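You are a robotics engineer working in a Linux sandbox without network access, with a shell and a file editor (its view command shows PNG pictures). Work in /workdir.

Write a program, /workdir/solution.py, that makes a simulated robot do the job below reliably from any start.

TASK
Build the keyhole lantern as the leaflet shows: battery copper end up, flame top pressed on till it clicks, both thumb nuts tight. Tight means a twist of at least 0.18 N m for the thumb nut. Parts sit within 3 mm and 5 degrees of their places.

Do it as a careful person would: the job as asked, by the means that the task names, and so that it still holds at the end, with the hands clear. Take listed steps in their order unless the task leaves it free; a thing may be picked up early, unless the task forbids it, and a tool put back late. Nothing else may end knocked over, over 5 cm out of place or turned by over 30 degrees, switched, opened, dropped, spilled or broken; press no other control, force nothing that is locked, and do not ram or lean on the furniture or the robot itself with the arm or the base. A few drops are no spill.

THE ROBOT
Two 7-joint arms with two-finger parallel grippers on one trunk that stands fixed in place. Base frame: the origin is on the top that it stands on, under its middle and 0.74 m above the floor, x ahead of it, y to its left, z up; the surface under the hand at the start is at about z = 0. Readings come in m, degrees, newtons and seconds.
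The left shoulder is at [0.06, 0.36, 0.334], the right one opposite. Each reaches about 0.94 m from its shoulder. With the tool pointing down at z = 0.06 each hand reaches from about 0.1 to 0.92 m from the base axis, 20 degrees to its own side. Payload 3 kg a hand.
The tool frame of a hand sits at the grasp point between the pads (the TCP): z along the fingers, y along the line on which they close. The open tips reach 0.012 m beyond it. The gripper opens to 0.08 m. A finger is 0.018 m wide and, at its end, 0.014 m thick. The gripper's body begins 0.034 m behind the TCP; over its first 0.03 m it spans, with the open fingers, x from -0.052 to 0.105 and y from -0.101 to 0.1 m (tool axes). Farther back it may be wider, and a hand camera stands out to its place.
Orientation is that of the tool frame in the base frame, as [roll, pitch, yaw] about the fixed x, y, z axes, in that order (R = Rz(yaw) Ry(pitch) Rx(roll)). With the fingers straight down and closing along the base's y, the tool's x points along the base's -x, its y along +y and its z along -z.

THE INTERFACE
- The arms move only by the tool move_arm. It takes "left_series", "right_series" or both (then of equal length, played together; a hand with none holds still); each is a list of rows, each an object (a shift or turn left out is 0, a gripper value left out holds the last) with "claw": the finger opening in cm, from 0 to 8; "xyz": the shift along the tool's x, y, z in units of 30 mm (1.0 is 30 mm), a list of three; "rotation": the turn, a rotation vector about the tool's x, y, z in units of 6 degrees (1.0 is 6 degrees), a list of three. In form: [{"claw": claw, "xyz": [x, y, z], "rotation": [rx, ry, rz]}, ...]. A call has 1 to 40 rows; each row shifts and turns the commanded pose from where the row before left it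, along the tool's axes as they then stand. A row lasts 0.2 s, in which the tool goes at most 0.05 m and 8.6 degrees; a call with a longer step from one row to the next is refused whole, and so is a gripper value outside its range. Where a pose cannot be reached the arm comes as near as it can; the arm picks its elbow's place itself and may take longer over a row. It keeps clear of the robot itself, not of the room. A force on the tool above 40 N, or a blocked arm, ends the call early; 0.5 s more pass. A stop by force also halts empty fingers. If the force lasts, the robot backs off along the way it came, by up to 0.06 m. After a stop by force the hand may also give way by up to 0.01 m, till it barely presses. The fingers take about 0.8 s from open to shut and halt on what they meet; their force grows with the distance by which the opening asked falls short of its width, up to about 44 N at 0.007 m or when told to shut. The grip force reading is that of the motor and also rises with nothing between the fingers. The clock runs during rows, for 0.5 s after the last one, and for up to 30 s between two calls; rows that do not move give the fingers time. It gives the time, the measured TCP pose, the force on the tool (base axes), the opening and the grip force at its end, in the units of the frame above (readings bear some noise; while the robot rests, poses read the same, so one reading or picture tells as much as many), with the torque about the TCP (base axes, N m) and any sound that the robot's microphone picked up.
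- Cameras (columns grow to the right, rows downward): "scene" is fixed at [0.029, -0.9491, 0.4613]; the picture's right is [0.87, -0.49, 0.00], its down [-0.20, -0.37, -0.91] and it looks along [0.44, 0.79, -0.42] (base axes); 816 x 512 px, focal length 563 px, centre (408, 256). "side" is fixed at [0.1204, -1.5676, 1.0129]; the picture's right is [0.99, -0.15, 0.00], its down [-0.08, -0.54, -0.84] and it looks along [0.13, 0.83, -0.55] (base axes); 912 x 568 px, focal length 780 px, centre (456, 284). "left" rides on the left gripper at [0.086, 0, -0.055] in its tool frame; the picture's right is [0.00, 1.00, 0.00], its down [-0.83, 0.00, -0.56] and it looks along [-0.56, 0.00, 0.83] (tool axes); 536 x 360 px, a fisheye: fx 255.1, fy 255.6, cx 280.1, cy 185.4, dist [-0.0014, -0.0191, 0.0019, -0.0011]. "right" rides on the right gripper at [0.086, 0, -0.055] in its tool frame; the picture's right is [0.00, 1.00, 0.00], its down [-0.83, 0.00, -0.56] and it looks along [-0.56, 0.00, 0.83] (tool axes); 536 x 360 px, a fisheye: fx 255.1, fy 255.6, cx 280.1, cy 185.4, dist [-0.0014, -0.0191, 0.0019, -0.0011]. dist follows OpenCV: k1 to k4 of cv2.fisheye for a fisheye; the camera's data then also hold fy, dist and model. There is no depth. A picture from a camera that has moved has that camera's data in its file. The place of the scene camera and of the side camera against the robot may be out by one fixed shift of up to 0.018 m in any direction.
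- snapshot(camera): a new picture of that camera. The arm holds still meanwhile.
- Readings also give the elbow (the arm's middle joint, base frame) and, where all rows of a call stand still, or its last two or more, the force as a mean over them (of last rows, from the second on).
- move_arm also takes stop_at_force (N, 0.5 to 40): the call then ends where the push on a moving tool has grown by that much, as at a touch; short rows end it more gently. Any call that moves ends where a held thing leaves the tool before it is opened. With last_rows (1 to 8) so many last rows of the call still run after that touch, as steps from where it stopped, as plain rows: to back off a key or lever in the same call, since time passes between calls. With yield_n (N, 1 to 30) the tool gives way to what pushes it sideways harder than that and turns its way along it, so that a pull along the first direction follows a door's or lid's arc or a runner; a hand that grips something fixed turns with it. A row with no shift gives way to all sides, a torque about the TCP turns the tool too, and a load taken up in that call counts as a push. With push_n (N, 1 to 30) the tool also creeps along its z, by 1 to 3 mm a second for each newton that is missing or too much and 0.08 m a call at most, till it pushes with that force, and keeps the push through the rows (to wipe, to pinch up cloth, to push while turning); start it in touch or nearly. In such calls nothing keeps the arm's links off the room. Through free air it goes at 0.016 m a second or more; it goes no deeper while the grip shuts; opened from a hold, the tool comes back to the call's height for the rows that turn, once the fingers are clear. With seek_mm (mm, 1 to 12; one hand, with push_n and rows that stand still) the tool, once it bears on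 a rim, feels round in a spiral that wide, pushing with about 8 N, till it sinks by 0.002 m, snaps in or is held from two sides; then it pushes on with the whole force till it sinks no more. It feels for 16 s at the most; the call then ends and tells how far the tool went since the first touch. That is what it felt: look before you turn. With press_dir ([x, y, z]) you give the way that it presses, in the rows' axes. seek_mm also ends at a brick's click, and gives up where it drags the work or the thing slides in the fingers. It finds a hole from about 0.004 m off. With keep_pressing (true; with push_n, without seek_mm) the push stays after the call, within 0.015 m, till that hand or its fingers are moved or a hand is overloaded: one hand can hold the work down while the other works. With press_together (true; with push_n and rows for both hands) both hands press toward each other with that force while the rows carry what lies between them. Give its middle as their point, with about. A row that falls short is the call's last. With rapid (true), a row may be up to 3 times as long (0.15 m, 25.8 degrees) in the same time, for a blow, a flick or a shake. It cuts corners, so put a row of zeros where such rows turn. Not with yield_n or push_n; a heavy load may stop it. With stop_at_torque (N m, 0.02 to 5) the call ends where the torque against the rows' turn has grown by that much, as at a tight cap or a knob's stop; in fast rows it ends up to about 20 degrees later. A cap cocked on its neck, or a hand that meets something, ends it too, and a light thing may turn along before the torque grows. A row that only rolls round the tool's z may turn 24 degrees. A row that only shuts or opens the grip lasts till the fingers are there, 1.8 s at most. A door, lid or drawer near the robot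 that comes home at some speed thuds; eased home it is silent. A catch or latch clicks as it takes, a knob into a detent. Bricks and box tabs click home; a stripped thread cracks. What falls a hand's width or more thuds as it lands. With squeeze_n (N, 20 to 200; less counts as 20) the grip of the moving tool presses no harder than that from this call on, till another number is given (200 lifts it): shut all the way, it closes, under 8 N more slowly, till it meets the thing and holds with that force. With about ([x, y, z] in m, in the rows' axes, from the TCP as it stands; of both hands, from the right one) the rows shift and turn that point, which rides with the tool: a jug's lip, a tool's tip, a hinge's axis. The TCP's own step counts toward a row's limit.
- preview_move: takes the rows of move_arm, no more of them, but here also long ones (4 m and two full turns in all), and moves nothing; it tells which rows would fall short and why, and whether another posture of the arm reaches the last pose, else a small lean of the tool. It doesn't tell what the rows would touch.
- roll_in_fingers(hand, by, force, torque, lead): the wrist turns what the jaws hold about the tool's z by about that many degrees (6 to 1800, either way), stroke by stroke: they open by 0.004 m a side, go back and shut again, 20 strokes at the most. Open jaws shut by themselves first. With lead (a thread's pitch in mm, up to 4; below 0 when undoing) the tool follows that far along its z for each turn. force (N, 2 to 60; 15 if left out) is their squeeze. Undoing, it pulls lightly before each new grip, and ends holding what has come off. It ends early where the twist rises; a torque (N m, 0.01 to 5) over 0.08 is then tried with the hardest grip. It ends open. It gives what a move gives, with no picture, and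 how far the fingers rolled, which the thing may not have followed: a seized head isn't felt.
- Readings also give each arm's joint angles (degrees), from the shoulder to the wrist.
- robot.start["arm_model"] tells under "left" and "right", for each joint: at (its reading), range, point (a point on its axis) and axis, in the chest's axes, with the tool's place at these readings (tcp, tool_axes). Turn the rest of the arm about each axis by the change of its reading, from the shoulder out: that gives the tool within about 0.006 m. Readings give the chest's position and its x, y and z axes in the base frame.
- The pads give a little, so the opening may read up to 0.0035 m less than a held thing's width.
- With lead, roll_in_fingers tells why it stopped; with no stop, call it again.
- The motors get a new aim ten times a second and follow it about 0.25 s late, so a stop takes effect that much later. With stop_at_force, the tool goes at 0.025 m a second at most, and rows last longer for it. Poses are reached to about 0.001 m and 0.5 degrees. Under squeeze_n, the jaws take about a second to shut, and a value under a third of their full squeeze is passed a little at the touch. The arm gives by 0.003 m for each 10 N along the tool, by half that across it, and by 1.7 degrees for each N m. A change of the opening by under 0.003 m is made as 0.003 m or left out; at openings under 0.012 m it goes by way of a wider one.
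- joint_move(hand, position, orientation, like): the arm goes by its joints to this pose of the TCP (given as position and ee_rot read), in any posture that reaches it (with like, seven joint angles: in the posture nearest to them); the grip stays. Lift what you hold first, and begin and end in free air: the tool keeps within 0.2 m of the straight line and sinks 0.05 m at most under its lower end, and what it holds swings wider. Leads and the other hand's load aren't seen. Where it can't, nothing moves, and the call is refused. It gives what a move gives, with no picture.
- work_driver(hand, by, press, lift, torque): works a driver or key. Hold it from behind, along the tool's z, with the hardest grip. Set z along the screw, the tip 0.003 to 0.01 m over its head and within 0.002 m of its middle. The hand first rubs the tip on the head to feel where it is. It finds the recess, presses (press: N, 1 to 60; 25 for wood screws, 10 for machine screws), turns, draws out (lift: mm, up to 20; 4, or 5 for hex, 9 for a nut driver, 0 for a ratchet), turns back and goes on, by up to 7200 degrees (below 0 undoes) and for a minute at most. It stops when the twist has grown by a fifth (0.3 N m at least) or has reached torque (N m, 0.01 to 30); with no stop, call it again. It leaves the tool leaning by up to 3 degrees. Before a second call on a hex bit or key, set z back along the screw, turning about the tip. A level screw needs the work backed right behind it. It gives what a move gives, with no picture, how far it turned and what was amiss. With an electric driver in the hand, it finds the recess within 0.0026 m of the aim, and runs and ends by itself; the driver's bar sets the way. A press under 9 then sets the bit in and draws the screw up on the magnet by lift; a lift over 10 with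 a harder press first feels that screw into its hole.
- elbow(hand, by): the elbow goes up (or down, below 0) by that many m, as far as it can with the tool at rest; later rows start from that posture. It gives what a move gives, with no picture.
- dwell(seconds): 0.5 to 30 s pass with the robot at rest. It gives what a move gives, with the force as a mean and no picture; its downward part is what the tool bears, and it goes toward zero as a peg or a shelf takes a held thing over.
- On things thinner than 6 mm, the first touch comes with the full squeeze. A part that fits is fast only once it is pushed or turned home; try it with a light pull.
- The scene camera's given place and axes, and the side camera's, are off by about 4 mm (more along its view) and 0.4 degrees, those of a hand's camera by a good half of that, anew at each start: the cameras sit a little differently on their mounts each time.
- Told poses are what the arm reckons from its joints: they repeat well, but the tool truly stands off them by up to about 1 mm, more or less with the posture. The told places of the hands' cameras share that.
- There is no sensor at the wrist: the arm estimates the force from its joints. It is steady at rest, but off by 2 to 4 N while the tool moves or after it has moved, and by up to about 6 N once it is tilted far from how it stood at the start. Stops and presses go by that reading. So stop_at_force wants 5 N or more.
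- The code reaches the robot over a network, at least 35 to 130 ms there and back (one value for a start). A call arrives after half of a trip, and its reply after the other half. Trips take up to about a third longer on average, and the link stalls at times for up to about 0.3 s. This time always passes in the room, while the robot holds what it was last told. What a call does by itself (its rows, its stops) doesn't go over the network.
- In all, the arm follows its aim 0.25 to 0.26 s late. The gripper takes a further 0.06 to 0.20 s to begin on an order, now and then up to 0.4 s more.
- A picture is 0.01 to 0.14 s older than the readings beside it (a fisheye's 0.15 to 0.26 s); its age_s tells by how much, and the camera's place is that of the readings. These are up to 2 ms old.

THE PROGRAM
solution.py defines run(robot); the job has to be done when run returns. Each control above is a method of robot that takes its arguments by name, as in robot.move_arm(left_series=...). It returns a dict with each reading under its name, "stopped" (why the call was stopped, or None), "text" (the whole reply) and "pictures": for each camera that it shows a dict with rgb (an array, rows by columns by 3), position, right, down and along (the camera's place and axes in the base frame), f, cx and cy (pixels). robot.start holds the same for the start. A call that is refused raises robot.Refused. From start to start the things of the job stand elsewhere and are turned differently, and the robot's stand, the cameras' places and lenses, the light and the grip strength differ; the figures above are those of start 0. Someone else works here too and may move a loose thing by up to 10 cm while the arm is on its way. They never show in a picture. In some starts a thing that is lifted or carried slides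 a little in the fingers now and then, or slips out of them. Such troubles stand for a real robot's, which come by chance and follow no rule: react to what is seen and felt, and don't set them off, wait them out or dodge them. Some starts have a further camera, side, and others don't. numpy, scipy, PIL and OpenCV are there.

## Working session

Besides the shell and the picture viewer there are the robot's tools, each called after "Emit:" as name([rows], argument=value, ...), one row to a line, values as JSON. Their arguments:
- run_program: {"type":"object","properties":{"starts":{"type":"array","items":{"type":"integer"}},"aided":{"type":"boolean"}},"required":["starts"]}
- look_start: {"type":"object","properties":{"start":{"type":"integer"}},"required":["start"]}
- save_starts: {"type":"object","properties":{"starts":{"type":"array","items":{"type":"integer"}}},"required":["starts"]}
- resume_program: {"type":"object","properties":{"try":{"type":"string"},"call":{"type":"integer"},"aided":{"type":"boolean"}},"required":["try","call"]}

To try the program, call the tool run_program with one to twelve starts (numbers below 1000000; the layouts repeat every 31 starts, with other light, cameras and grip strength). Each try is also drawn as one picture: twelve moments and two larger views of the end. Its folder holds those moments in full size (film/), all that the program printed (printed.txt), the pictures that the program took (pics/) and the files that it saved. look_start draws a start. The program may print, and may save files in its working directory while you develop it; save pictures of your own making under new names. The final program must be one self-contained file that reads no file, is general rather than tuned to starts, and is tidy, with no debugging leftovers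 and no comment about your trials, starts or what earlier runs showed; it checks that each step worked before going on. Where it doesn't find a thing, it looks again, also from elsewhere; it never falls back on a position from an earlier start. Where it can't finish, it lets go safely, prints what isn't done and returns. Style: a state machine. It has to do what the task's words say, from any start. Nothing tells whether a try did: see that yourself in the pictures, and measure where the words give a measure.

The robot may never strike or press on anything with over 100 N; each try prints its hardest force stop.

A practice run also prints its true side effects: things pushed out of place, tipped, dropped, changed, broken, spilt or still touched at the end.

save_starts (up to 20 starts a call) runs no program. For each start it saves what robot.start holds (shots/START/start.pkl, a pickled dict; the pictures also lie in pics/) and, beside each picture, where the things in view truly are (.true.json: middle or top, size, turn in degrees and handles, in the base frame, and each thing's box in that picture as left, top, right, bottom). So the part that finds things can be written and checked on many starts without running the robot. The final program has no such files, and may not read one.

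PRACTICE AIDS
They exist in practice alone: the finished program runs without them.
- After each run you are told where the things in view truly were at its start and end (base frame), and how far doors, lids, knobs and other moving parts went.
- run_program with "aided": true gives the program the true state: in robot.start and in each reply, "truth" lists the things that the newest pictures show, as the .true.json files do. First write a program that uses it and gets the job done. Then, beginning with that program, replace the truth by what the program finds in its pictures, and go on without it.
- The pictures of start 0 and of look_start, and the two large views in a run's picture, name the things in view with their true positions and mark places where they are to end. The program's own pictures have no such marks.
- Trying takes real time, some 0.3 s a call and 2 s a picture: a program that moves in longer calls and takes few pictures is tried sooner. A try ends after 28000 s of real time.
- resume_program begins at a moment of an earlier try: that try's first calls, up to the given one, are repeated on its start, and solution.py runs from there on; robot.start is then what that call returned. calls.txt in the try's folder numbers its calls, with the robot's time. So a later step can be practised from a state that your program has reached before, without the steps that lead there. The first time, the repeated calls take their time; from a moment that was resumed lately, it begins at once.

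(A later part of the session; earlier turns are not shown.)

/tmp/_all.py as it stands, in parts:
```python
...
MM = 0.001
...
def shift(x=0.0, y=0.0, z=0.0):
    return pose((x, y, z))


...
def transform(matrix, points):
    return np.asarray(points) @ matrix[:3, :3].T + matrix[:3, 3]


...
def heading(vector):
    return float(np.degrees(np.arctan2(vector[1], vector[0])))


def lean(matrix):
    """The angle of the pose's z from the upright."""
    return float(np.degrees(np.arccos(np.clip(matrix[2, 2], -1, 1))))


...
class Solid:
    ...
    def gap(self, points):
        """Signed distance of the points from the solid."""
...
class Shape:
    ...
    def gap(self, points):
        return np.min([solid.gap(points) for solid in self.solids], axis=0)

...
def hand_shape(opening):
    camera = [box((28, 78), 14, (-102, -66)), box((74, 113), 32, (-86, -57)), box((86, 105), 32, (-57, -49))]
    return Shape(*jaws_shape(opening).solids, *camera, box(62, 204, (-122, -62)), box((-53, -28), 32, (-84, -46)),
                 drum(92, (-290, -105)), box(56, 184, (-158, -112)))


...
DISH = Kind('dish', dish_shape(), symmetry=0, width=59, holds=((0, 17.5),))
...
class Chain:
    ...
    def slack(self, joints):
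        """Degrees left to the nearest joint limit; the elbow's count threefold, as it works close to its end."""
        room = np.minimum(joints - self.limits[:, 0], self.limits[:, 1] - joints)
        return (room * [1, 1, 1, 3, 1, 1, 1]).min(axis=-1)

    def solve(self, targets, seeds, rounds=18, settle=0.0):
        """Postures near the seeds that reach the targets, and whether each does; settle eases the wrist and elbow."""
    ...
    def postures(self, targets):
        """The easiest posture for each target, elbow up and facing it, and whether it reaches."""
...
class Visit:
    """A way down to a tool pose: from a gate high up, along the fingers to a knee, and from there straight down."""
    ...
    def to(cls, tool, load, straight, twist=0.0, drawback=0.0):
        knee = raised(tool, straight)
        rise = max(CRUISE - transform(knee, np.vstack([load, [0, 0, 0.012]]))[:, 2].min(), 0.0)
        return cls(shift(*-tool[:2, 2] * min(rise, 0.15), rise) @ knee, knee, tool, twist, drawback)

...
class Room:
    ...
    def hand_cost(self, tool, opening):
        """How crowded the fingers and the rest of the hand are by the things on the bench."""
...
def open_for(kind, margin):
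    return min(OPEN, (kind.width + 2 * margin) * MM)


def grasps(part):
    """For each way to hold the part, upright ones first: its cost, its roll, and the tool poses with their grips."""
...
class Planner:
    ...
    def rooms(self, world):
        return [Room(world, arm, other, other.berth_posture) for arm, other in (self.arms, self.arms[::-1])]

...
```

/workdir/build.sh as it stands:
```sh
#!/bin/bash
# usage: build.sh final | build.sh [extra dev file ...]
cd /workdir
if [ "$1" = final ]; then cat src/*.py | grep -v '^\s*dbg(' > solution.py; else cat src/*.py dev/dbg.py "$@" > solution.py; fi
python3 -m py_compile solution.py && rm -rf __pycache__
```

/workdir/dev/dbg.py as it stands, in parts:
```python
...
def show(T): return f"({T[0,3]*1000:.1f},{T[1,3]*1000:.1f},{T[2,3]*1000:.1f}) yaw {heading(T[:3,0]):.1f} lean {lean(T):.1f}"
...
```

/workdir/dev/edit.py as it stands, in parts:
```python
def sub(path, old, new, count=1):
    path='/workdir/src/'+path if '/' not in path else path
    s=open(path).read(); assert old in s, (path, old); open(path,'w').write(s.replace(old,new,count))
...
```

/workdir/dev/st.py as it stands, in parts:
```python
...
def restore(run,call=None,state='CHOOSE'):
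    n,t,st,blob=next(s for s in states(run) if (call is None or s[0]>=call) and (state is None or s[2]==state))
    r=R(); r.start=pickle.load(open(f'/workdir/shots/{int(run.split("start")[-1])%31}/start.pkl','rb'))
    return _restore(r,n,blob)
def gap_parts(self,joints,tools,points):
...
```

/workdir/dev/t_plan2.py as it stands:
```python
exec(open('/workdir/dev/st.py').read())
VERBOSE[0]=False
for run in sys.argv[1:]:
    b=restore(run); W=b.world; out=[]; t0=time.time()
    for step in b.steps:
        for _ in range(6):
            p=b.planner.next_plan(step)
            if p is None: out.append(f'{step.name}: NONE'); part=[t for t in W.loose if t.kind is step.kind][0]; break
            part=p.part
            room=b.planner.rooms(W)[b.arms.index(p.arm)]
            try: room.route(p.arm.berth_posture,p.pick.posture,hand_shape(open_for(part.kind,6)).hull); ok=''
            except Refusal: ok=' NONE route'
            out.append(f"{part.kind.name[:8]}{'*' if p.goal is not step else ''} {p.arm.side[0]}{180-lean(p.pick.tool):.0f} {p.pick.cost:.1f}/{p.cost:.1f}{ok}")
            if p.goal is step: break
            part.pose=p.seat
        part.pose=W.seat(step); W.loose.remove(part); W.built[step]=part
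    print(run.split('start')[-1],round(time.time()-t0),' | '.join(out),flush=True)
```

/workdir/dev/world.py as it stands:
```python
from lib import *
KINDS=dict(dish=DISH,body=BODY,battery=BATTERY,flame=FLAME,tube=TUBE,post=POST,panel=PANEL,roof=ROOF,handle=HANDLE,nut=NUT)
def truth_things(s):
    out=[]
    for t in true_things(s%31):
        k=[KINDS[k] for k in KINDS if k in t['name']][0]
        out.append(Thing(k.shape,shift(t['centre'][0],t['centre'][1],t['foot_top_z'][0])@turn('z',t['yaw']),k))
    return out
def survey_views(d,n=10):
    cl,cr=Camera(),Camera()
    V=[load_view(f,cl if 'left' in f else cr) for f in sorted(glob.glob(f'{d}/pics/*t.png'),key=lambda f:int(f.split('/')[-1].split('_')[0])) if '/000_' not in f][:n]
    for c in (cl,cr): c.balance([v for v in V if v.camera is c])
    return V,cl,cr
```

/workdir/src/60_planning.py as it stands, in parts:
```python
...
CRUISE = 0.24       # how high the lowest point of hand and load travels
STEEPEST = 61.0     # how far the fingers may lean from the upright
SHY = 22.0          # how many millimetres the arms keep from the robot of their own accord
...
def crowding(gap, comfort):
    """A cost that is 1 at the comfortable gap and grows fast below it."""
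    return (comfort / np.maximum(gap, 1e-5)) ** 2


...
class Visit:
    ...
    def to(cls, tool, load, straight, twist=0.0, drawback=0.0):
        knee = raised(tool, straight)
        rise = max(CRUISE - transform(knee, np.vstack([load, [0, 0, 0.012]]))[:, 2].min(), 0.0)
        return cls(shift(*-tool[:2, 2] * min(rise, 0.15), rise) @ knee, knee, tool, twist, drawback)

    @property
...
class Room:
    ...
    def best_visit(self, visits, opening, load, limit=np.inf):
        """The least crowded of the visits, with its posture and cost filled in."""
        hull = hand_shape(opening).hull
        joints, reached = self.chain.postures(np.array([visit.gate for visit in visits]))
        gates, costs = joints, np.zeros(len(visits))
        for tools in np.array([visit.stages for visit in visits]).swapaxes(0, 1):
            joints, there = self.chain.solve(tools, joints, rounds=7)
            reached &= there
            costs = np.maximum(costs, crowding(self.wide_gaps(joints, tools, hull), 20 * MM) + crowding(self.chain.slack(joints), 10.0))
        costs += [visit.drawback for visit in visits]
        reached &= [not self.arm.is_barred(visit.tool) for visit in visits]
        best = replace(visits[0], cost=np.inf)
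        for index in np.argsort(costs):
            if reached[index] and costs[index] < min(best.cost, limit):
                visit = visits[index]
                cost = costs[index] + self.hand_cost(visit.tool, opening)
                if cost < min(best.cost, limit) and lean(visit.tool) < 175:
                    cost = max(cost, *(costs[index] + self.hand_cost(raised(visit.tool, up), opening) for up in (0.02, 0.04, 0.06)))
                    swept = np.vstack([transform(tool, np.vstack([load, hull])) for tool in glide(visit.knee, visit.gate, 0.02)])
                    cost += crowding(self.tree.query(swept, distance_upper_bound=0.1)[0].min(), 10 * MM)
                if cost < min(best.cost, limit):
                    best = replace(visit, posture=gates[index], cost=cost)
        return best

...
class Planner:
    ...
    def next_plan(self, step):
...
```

View /tmp/o.png

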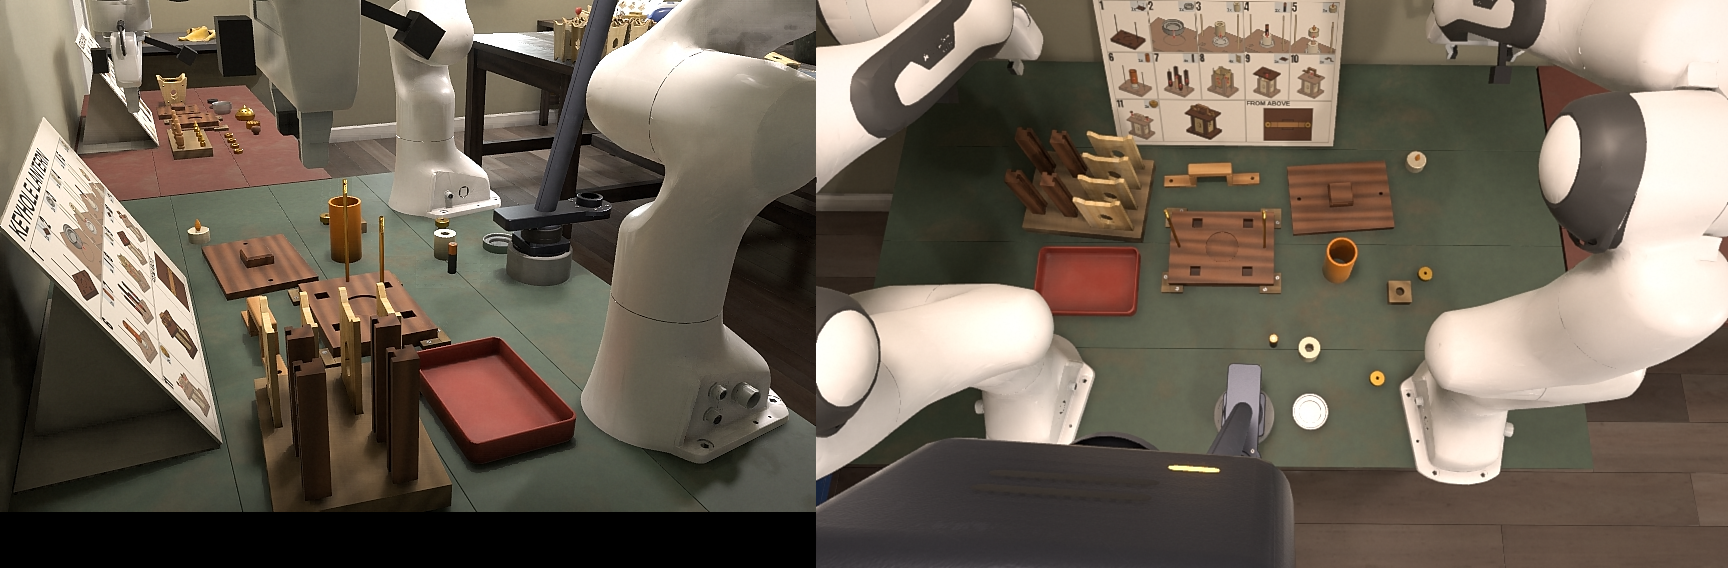

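```bash
cd /workdir && cat > /tmp/e.py <<'E'
exec(open('/workdir/dev/st.py').read())
VERBOSE[0]=False
b=restore('runs/036_start12')
part=[t for t in b.world.loose if t.kind is DISH][0]
res=[]
for room in b.planner.rooms(b.world):
    for awk,roll,options in grasps(part):
      tool,grip=options[0]; load_=transform(grip,part.kind.shape.hull); op=open_for(part.kind,6)
      visits=[Visit.to(o,load_,max(0.06,tool[2,3]+0.03)) for o,_ in options]
      H=np.array([room.hand_cost(v.tool,op) for v in visits])
      gates=np.array([v.gate for v in visits])
      j0,_=room.chain.postures(gates)
      for sw in (-60,-40,-20,0,20,40,60):
        seeds=j0+np.array([-sw,0,sw,0,0,0,0])
        joints,reached=room.chain.solve(gates,seeds); G=[];S=[]; jg=joints
        for tools in np.array([v.stages for v in visits]).swapaxes(0,1):
            joints,there=room.chain.solve(tools,joints,rounds=7); reached&=there
            G.append(gap_parts(room,joints,tools,hand_shape(op).hull)); S.append(room.chain.slack(joints))
        A=np.array(G); G=np.min(G,0); S=np.min(S,0)
        if (reached&(H<100)).any():
            q=np.where(reached&(H<100),np.minimum(G.min(1),2*S),-1e9); i=np.argmax(q)
            res.append((q[i],f"{room.arm.side} sw{sw} {round(180-lean(tool))} {G[i].round()} st {A[:,i].min(1).round()} slack {S[i].round()} hand {H[i].round(1)} {show(visits[i].tool)[-22:]} {jg[i].round()}"))
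for q,s in sorted(res,reverse=True)[:16]: print(s)
E
python3 /tmp/e.py
```

```text
right sw60 53 [  3.  13.  10. 179.  64.] st [58.  5.  3.] slack 14.0 hand 1.0 9) yaw 30.0 lean 127.5 [117. -42.  45. 166. -18.  74. -55.]
right sw40 53 [  3.  13.   9. 191.  77.] st [58.  5.  3.] slack 13.0 hand 1.0 9) yaw 30.0 lean 127.5 [122. -39.  39. 166. -22.  76. -51.]
right sw20 53 [  3.  13.   9. 237.  90.] st [58.  5.  3.] slack 12.0 hand 1.0 9) yaw 30.0 lean 127.5 [134. -34.  26. 165. -29.  79. -44.]
right sw0 53 [  3.  13.   8. 278.  90.] st [58.  5.  3.] slack 12.0 hand 1.0 9) yaw 30.0 lean 127.5 [149. -31.  10. 165. -35.  84. -38.]
right sw-60 53 [  3.  13.   8. 284.  90.] st [58.  5.  3.] slack 12.0 hand 1.0 9) yaw 30.0 lean 127.5 [152. -31.   7. 164. -36.  85. -37.]
right sw-40 53 [  3.  13.   8. 284.  90.] st [58.  5.  3.] slack 12.0 hand 1.0 9) yaw 30.0 lean 127.5 [152. -31.   7. 164. -36.  85. -37.]
right sw-20 53 [  3.  13.   8. 284.  90.] st [58.  5.  3.] slack 12.0 hand 1.0 9) yaw 30.0 lean 127.5 [152. -31.   7. 164. -36.  85. -37.]
right sw-60 45 [  6.   7.  -1. 277.  77.] st [53. -1.  8.] slack 6.0 hand 0.4 3) yaw 30.0 lean 135.0 [153. -38.   1. 167. -36.  81. -41.]
right sw-40 45 [  6.   7.  -1. 277.  77.] st [53. -1.  8.] slack 6.0 hand 0.4 3) yaw 30.0 lean 135.0 [153. -38.   1. 167. -36.  81. -41.]
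right sw-20 45 [  6.   7.  -1. 277.  77.] st [53. -1.  8.] slack 6.0 hand 0.4 3) yaw 30.0 lean 135.0 [152. -38.   1. 167. -36.  81. -41.]
right sw0 45 [  6.   7.  -1. 259.  85.] st [53. -1.  8.] slack 6.0 hand 0.4 3) yaw 30.0 lean 135.0 [143. -39.  11. 168. -32.  78. -45.]
right sw20 45 [  6.   7.  -1. 226.  85.] st [53. -1.  8.] slack 6.0 hand 0.4 3) yaw 30.0 lean 135.0 [129. -42.  25. 169. -24.  73. -53.]
right sw40 45 [  6.   7.  -1. 194.  53.] st [53. -1.  8.] slack 6.0 hand 0.4 3) yaw 30.0 lean 135.0 [120. -46.  36. 170. -17.  71. -59.]
left sw60 30 [ -2.  17.  22.  -1. 271.] st [-1.  0. -2.] slack 58.0 hand 0.5 ) yaw -22.5 lean 150.0 [  20.   12.   61.  122.   16.   69. -129.]
left sw40 30 [ -2.  17.  22.  -1. 281.] st [-1.  0. -2.] slack 62.0 hand 0.5 ) yaw -22.5 lean 150.0 [  38.    8.   42.  122.   21.   70. -132.]
left sw20 30 [ -2.  17.  22.  -1. 299.] st [-1.  0. -2.] slack 67.0 hand 0.5 ) yaw -22.5 lean 150.0 [  57.    6.   22.  122.   24.   71. -134.]
```

```bash
cd /workdir && cat > /tmp/e.py <<'E'
exec(open('/workdir/dev/st.py').read())
VERBOSE[0]=False
b=restore('runs/036_start12')
part=[t for t in b.world.loose if t.kind is DISH][0]
print(b.arms[1].berth_posture.round())
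room=b.planner.rooms(b.world)[0]
for awk,roll,options in grasps(part):
      tool,grip=options[0]; load_=transform(grip,part.kind.shape.hull); op=open_for(part.kind,6)
      if round(180-lean(tool)) not in (23,30,38): continue
      visits=[Visit.to(o,load_,max(0.06,tool[2,3]+0.03)) for o,_ in options if -65<heading(-o[:3,2])<-10]
      H=np.array([room.hand_cost(v.tool,op) for v in visits])
      gates=np.array([v.gate for v in visits])
      joints,reached=room.chain.postures(gates); G=[]
      for tools in np.array([v.stages for v in visits]).swapaxes(0,1):
            joints,there=room.chain.solve(tools,joints,rounds=7); reached&=there
            G.append(gap_parts(room,joints,tools,hand_shape(op).hull))
      A=np.array(G)
      for i,v in enumerate(visits): print(round(180-lean(tool)),round(heading(-v.tool[:3,2])),'up' if v.tool[2,0]>0 else 'dn',*[A[k,i,:4].round().astype(int) for k in range(3)],H[i].round(1))
E
python3 /tmp/e.py
```

```text
[-78. -23.  -0. 135.   0.  68. -48.]
23 -60 up [ 63  49  38 -52] [-3 -1 39 26] [-14  -2  23  44] 144.5
23 -52 up [ 57  56  30 -37] [-2  2 44 33] [-10   5  30  48] 1.0
23 -45 up [ 47  62  21 -27] [-1  7 46 36] [-7  9 42 50] 0.4
23 -37 up [ 43  67  17 -19] [-1  9 41 44] [-4 12 41 56] 0.3
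23 -30 up [45 71 19 -3] [-1 10 40 55] [-2 13 40 67] 0.3
23 -22 up [53 73 27 12] [-3 11 39 70] [-1 12 39 78] 0.3
23 -15 up [66 73 39 22] [-6 10 43 82] [-1  4 43 88] 0.3
30 -60 up [ 42  78  16 -57] [21 14 15  0] [ 7 10 -4 33] 250000.2
30 -52 up [ 34  88   7 -49] [23 14 18  5] [12 13 10 34] 24.4
30 -45 up [ 26  98  -1 -40] [13 17 30 11] [17 18 28 38] 0.5
30 -37 up [ 27 105   0 -19] [ 7 23 28 24] [ 6 26 28 48] 0.4
30 -30 up [ 35 103   8 -11] [ 7 30 30 42] [-2 30 30 57] 0.4
30 -22 up [ 49 101  22  -1] [ 0 28 34 56] [-2 17 34 69] 0.3
30 -15 up [66 99 39 16] [-5 15 41 73] [-2  5 41 85] 0.5
30 -60 dn [ 11  78 -16 -57] [21 25 15  0] [ 7 24 -4 33] 250000.2
30 -52 dn [ 34  88   7 -49] [22 30 18  5] [12 30 10 34] 250000.2
30 -45 dn [ 26  97  -1 -40] [13 34 30 11] [16 35 28 38] 0.5
30 -37 dn [ 27 105   0 -19] [ 7 38 28 24] [ 6 39 28 48] 0.5
30 -30 dn [ 35 109   8 -11] [ 7 33 30 42] [-2 30 30 57] 0.5
30 -22 dn [ 49 111  22  -1] [ 0 28 34 56] [-2 17 34 69] 0.5
30 -15 dn [ 66 113  39  16] [-5 15 41 73] [-2  5 41 85] 250000.2
38 -60 up [ 26 105  -1 -77] [ 2 29 -9 -9] [  2  24 -25  29] 250000.2
38 -52 up [ 13 116  -9 -63] [ 24  28  -3 -10] [14 25 -3 33] 250000.2
38 -45 up [  8 126  -9 -47] [18 29 17  0] [12 28 14 34] 1.7
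38 -37 up [ 15 134  -9 -37] [ 9 32 17 13] [13 32 17 42] 0.6
38 -30 up [ 30 133   3 -29] [ 7 33 23 30] [ 3 35 23 55] 0.7
38 -22 up [ 49 130  22  -9] [ 5 29 29 50] [-1 22 29 73] 0.5
38 -15 up [ 67 126  40  17] [-3 21 39 73] [-1  9 39 92] 1.9
```

```bash
cd /workdir && cat dev/t_plan.py dev/plansum.py dev/edit.py; ls dev runs | tr '\n' ' '
```

```text
import sys; sys.path.insert(0,'dev')
from world import *
import lib, pickle
class R: pass
def truth_world(s):
    W=World(); T=truth_things(s)
    posts=[t for t in T if t.kind is POST]; panels=[t for t in T if t.kind is PANEL]
    W.loose=T
    return W
def load(s):
    fn=f'/tmp/world{s}.pkl'
    if not os.path.exists(fn):
        V,cl,cr=survey_views(glob.glob(f'runs/00[78]_start{s}')[-1]); W=World(); W.take_stock(V, None)
        pickle.dump((W.bench.pose,W.base.pose,[(t.kind.name,t.pose) for t in W.loose]),open(fn,'wb'))
    b,ba,L=pickle.load(open(fn,'rb')); K={k.name:k for k in (RACK,*LOOSE_KINDS)}
    W=World(); W.bench=Thing(BENCH.shape,b,BENCH); W.base=Thing(BASE.shape,ba,BASE); W.loose=[Thing(K[n].shape,p,K[n]) for n,p in L]
    r=R(); r.start=pickle.load(open(f'shots/{s}/start.pkl','rb')); link=Link(r)
    return W,[Arm(link,'left'),Arm(link,'right')]
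if __name__=='__main__':
  lib.VERBOSE[0]=False
  for s in map(int,sys.argv[1:]):
    W,arms=load(s); out=[]; t0=time.time()
    for step in leaflet_steps():
        for _ in range(5):
            p=Planner(W,arms).next_plan(step)
            if p is None: out.append(f'{step.name}: NONE'); part=[t for t in W.loose if t.kind is step.kind][0]; break
            part=p.part
            out.append(f"{part.kind.name[:8]}{'*' if p.goal is not step else ''} {p.arm.side[0]}{180-lean(p.pick.tool):.0f} {p.pick.cost:.1f}/{p.cost:.1f}")
            if p.goal is step: break
            part.pose=p.seat; out[-1]+=str(p.seat[:2,3].round(2))
        part.pose=W.seat(step); W.loose.remove(part); W.built[step]=part
    print(s,round(time.time()-t0),' | '.join(out))
import sys,re
for l in sys.stdin:
    ps=l.strip().split(' | '); print(ps[0][:6], [p for p in ps if 'NONE' in p or float(re.search(r'/([0-9.]+)',p).group(1))>6])
def sub(path, old, new, count=1):
    path='/workdir/src/'+path if '/' not in path else path
    s=open(path).read(); assert old in s, (path, old); open(path,'w').write(s.replace(old,new,count))
def between(path, first, last, new):
    """Replaces from the start of `first` up to the start of `last`."""
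    path='/workdir/src/'+path if '/' not in path else path
    s=open(path).read(); a=s.index(first); b=s.index(last,a+1) if last else len(s); open(path,'w').write(s[:a]+new+s[b:])
dev: base_lib.py cam0.py dbg.py edit.py lib.py log.sh looks.py measure.py mont.py odd.py old_shapes.py pics.py plansum.py resume.py st.py t_dims.py t_finger.py t_held.py t_plan.py t_plan2.py t_stock.py truth.py world.py x_inspect.py x_lean.py x_nuts.py x_prev.py x_stick.py x_survey.py x_trim.py  runs: 003_start0 004_start0 005_start0 006_start16 006_start27 007_start0 007_start1 007_start10 007_start2 007_start3 007_start4 007_start5 007_start6 007_start7 007_start8 007_start9 008_start3 009_start3 010_start3 011_start3 012_start6 013_start3 014_start3 015_start6 016_start6 017_start6 018_start6 019_start6 020_start6 021_start6 022_start6 023_start6 024_start6 025_start4 026_start4 027_start4 028_start4 029_start3 029_start7 030_start3 031_start3 031_start7 032_start7 033_start3 033_start7 034_start3 034_start6 035_start3 035_start34 035_start6 036_start0 036_start1 036_start11 036_start12 036_start17 036_start5 036_start6 036_start9 
```

```bash
cd /workdir && python3 - <<'E'
exec(open('dev/edit.py').read())
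sub('60_planning.py','''        return cls(shift(*-tool[:2, 2] * min(rise, 0.15), rise) @ knee, knee, tool, twist, drawback)
''','''        x, y = -tool[:2, 2] * min(rise, 0.15)
        if knee[0, 3] + x < FRONT:
            x, y = FRONT - knee[0, 3], 0.0
        return cls(shift(x, y, rise) @ knee, knee, tool, twist, drawback)
''')
sub('60_planning.py','''STEEPEST = 61.0 ''','''FRONT = 0.16        # how far before the stand the hands travel
STEEPEST = 61.0 ''')
sub('60_planning.py','''                    cost += crowding(self.tree.query(swept, distance_upper_bound=0.1)[0].min(), 10 * MM)
''','''                    cost += crowding(self.tree.query(swept, distance_upper_bound=0.1)[0].min(), 10 * MM)
                    cost += crowding(min(fixture.gap(swept).min() for fixture in self.fixtures), 5 * MM)
''')
E
cat > /tmp/e.py <<'E'
exec(open('/workdir/dev/st.py').read())
VERBOSE[0]=False
b=restore('runs/036_start12')
p=b.planner.next_plan(b.steps[0]); print(p.part.kind.name,p.arm.side,show(p.pick.tool),show(p.pick.gate),p.cost)
E
python3 /tmp/e.py; (python3 dev/t_plan2.py runs/036_start{12,1,0,5} > /tmp/a.txt & python3 dev/t_plan2.py runs/036_start{6,9,11,17} > /tmp/b.txt; wait); cat /tmp/a.txt /tmp/b.txt | python3 dev/plansum.py
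```

```text
dish left (12.5,-110.7,20.4) yaw -45.0 lean 150.0 (160.0,-110.7,260.4) yaw -45.0 lean 150.0 6.913183363917117
12 78  ['12 78 dish* l30 4.0/6.9']
1 106  ['1 106 dish l8 2.1/6.9', 'battery l15 6.2/10.2', 'handle* r10 3.4/6.7', 'thumb nu* l30 6.8/9.6']
0 96 b ['dish* l53 3.2/10.8']
5 93 d ['5 93 dish* r53 4.3/12.0', 'amber tu* r45 1.1/6.2', 'thumb nu l7 1.7/6.1']
6 64 d ['6 64 dish l8 1.4/6.3']
9 119  ['9 119 dish r7 1.9/7.0', 'handle* r16 3.9/12.2', 'thumb nu l8 3.8/8.2']
11 63  ['thumb nu l7 5.7/6.2']
17 82  ['battery* r45 3.8/9.5', 'thumb nu* r30 4.5/7.3']
```

```bash
cd /workdir && bash build.sh && df -h /workdir | tail -1 && du -sh runs
```

```text
/dev/vda        252G  2.7G   79G   4% /
983M	runs
```

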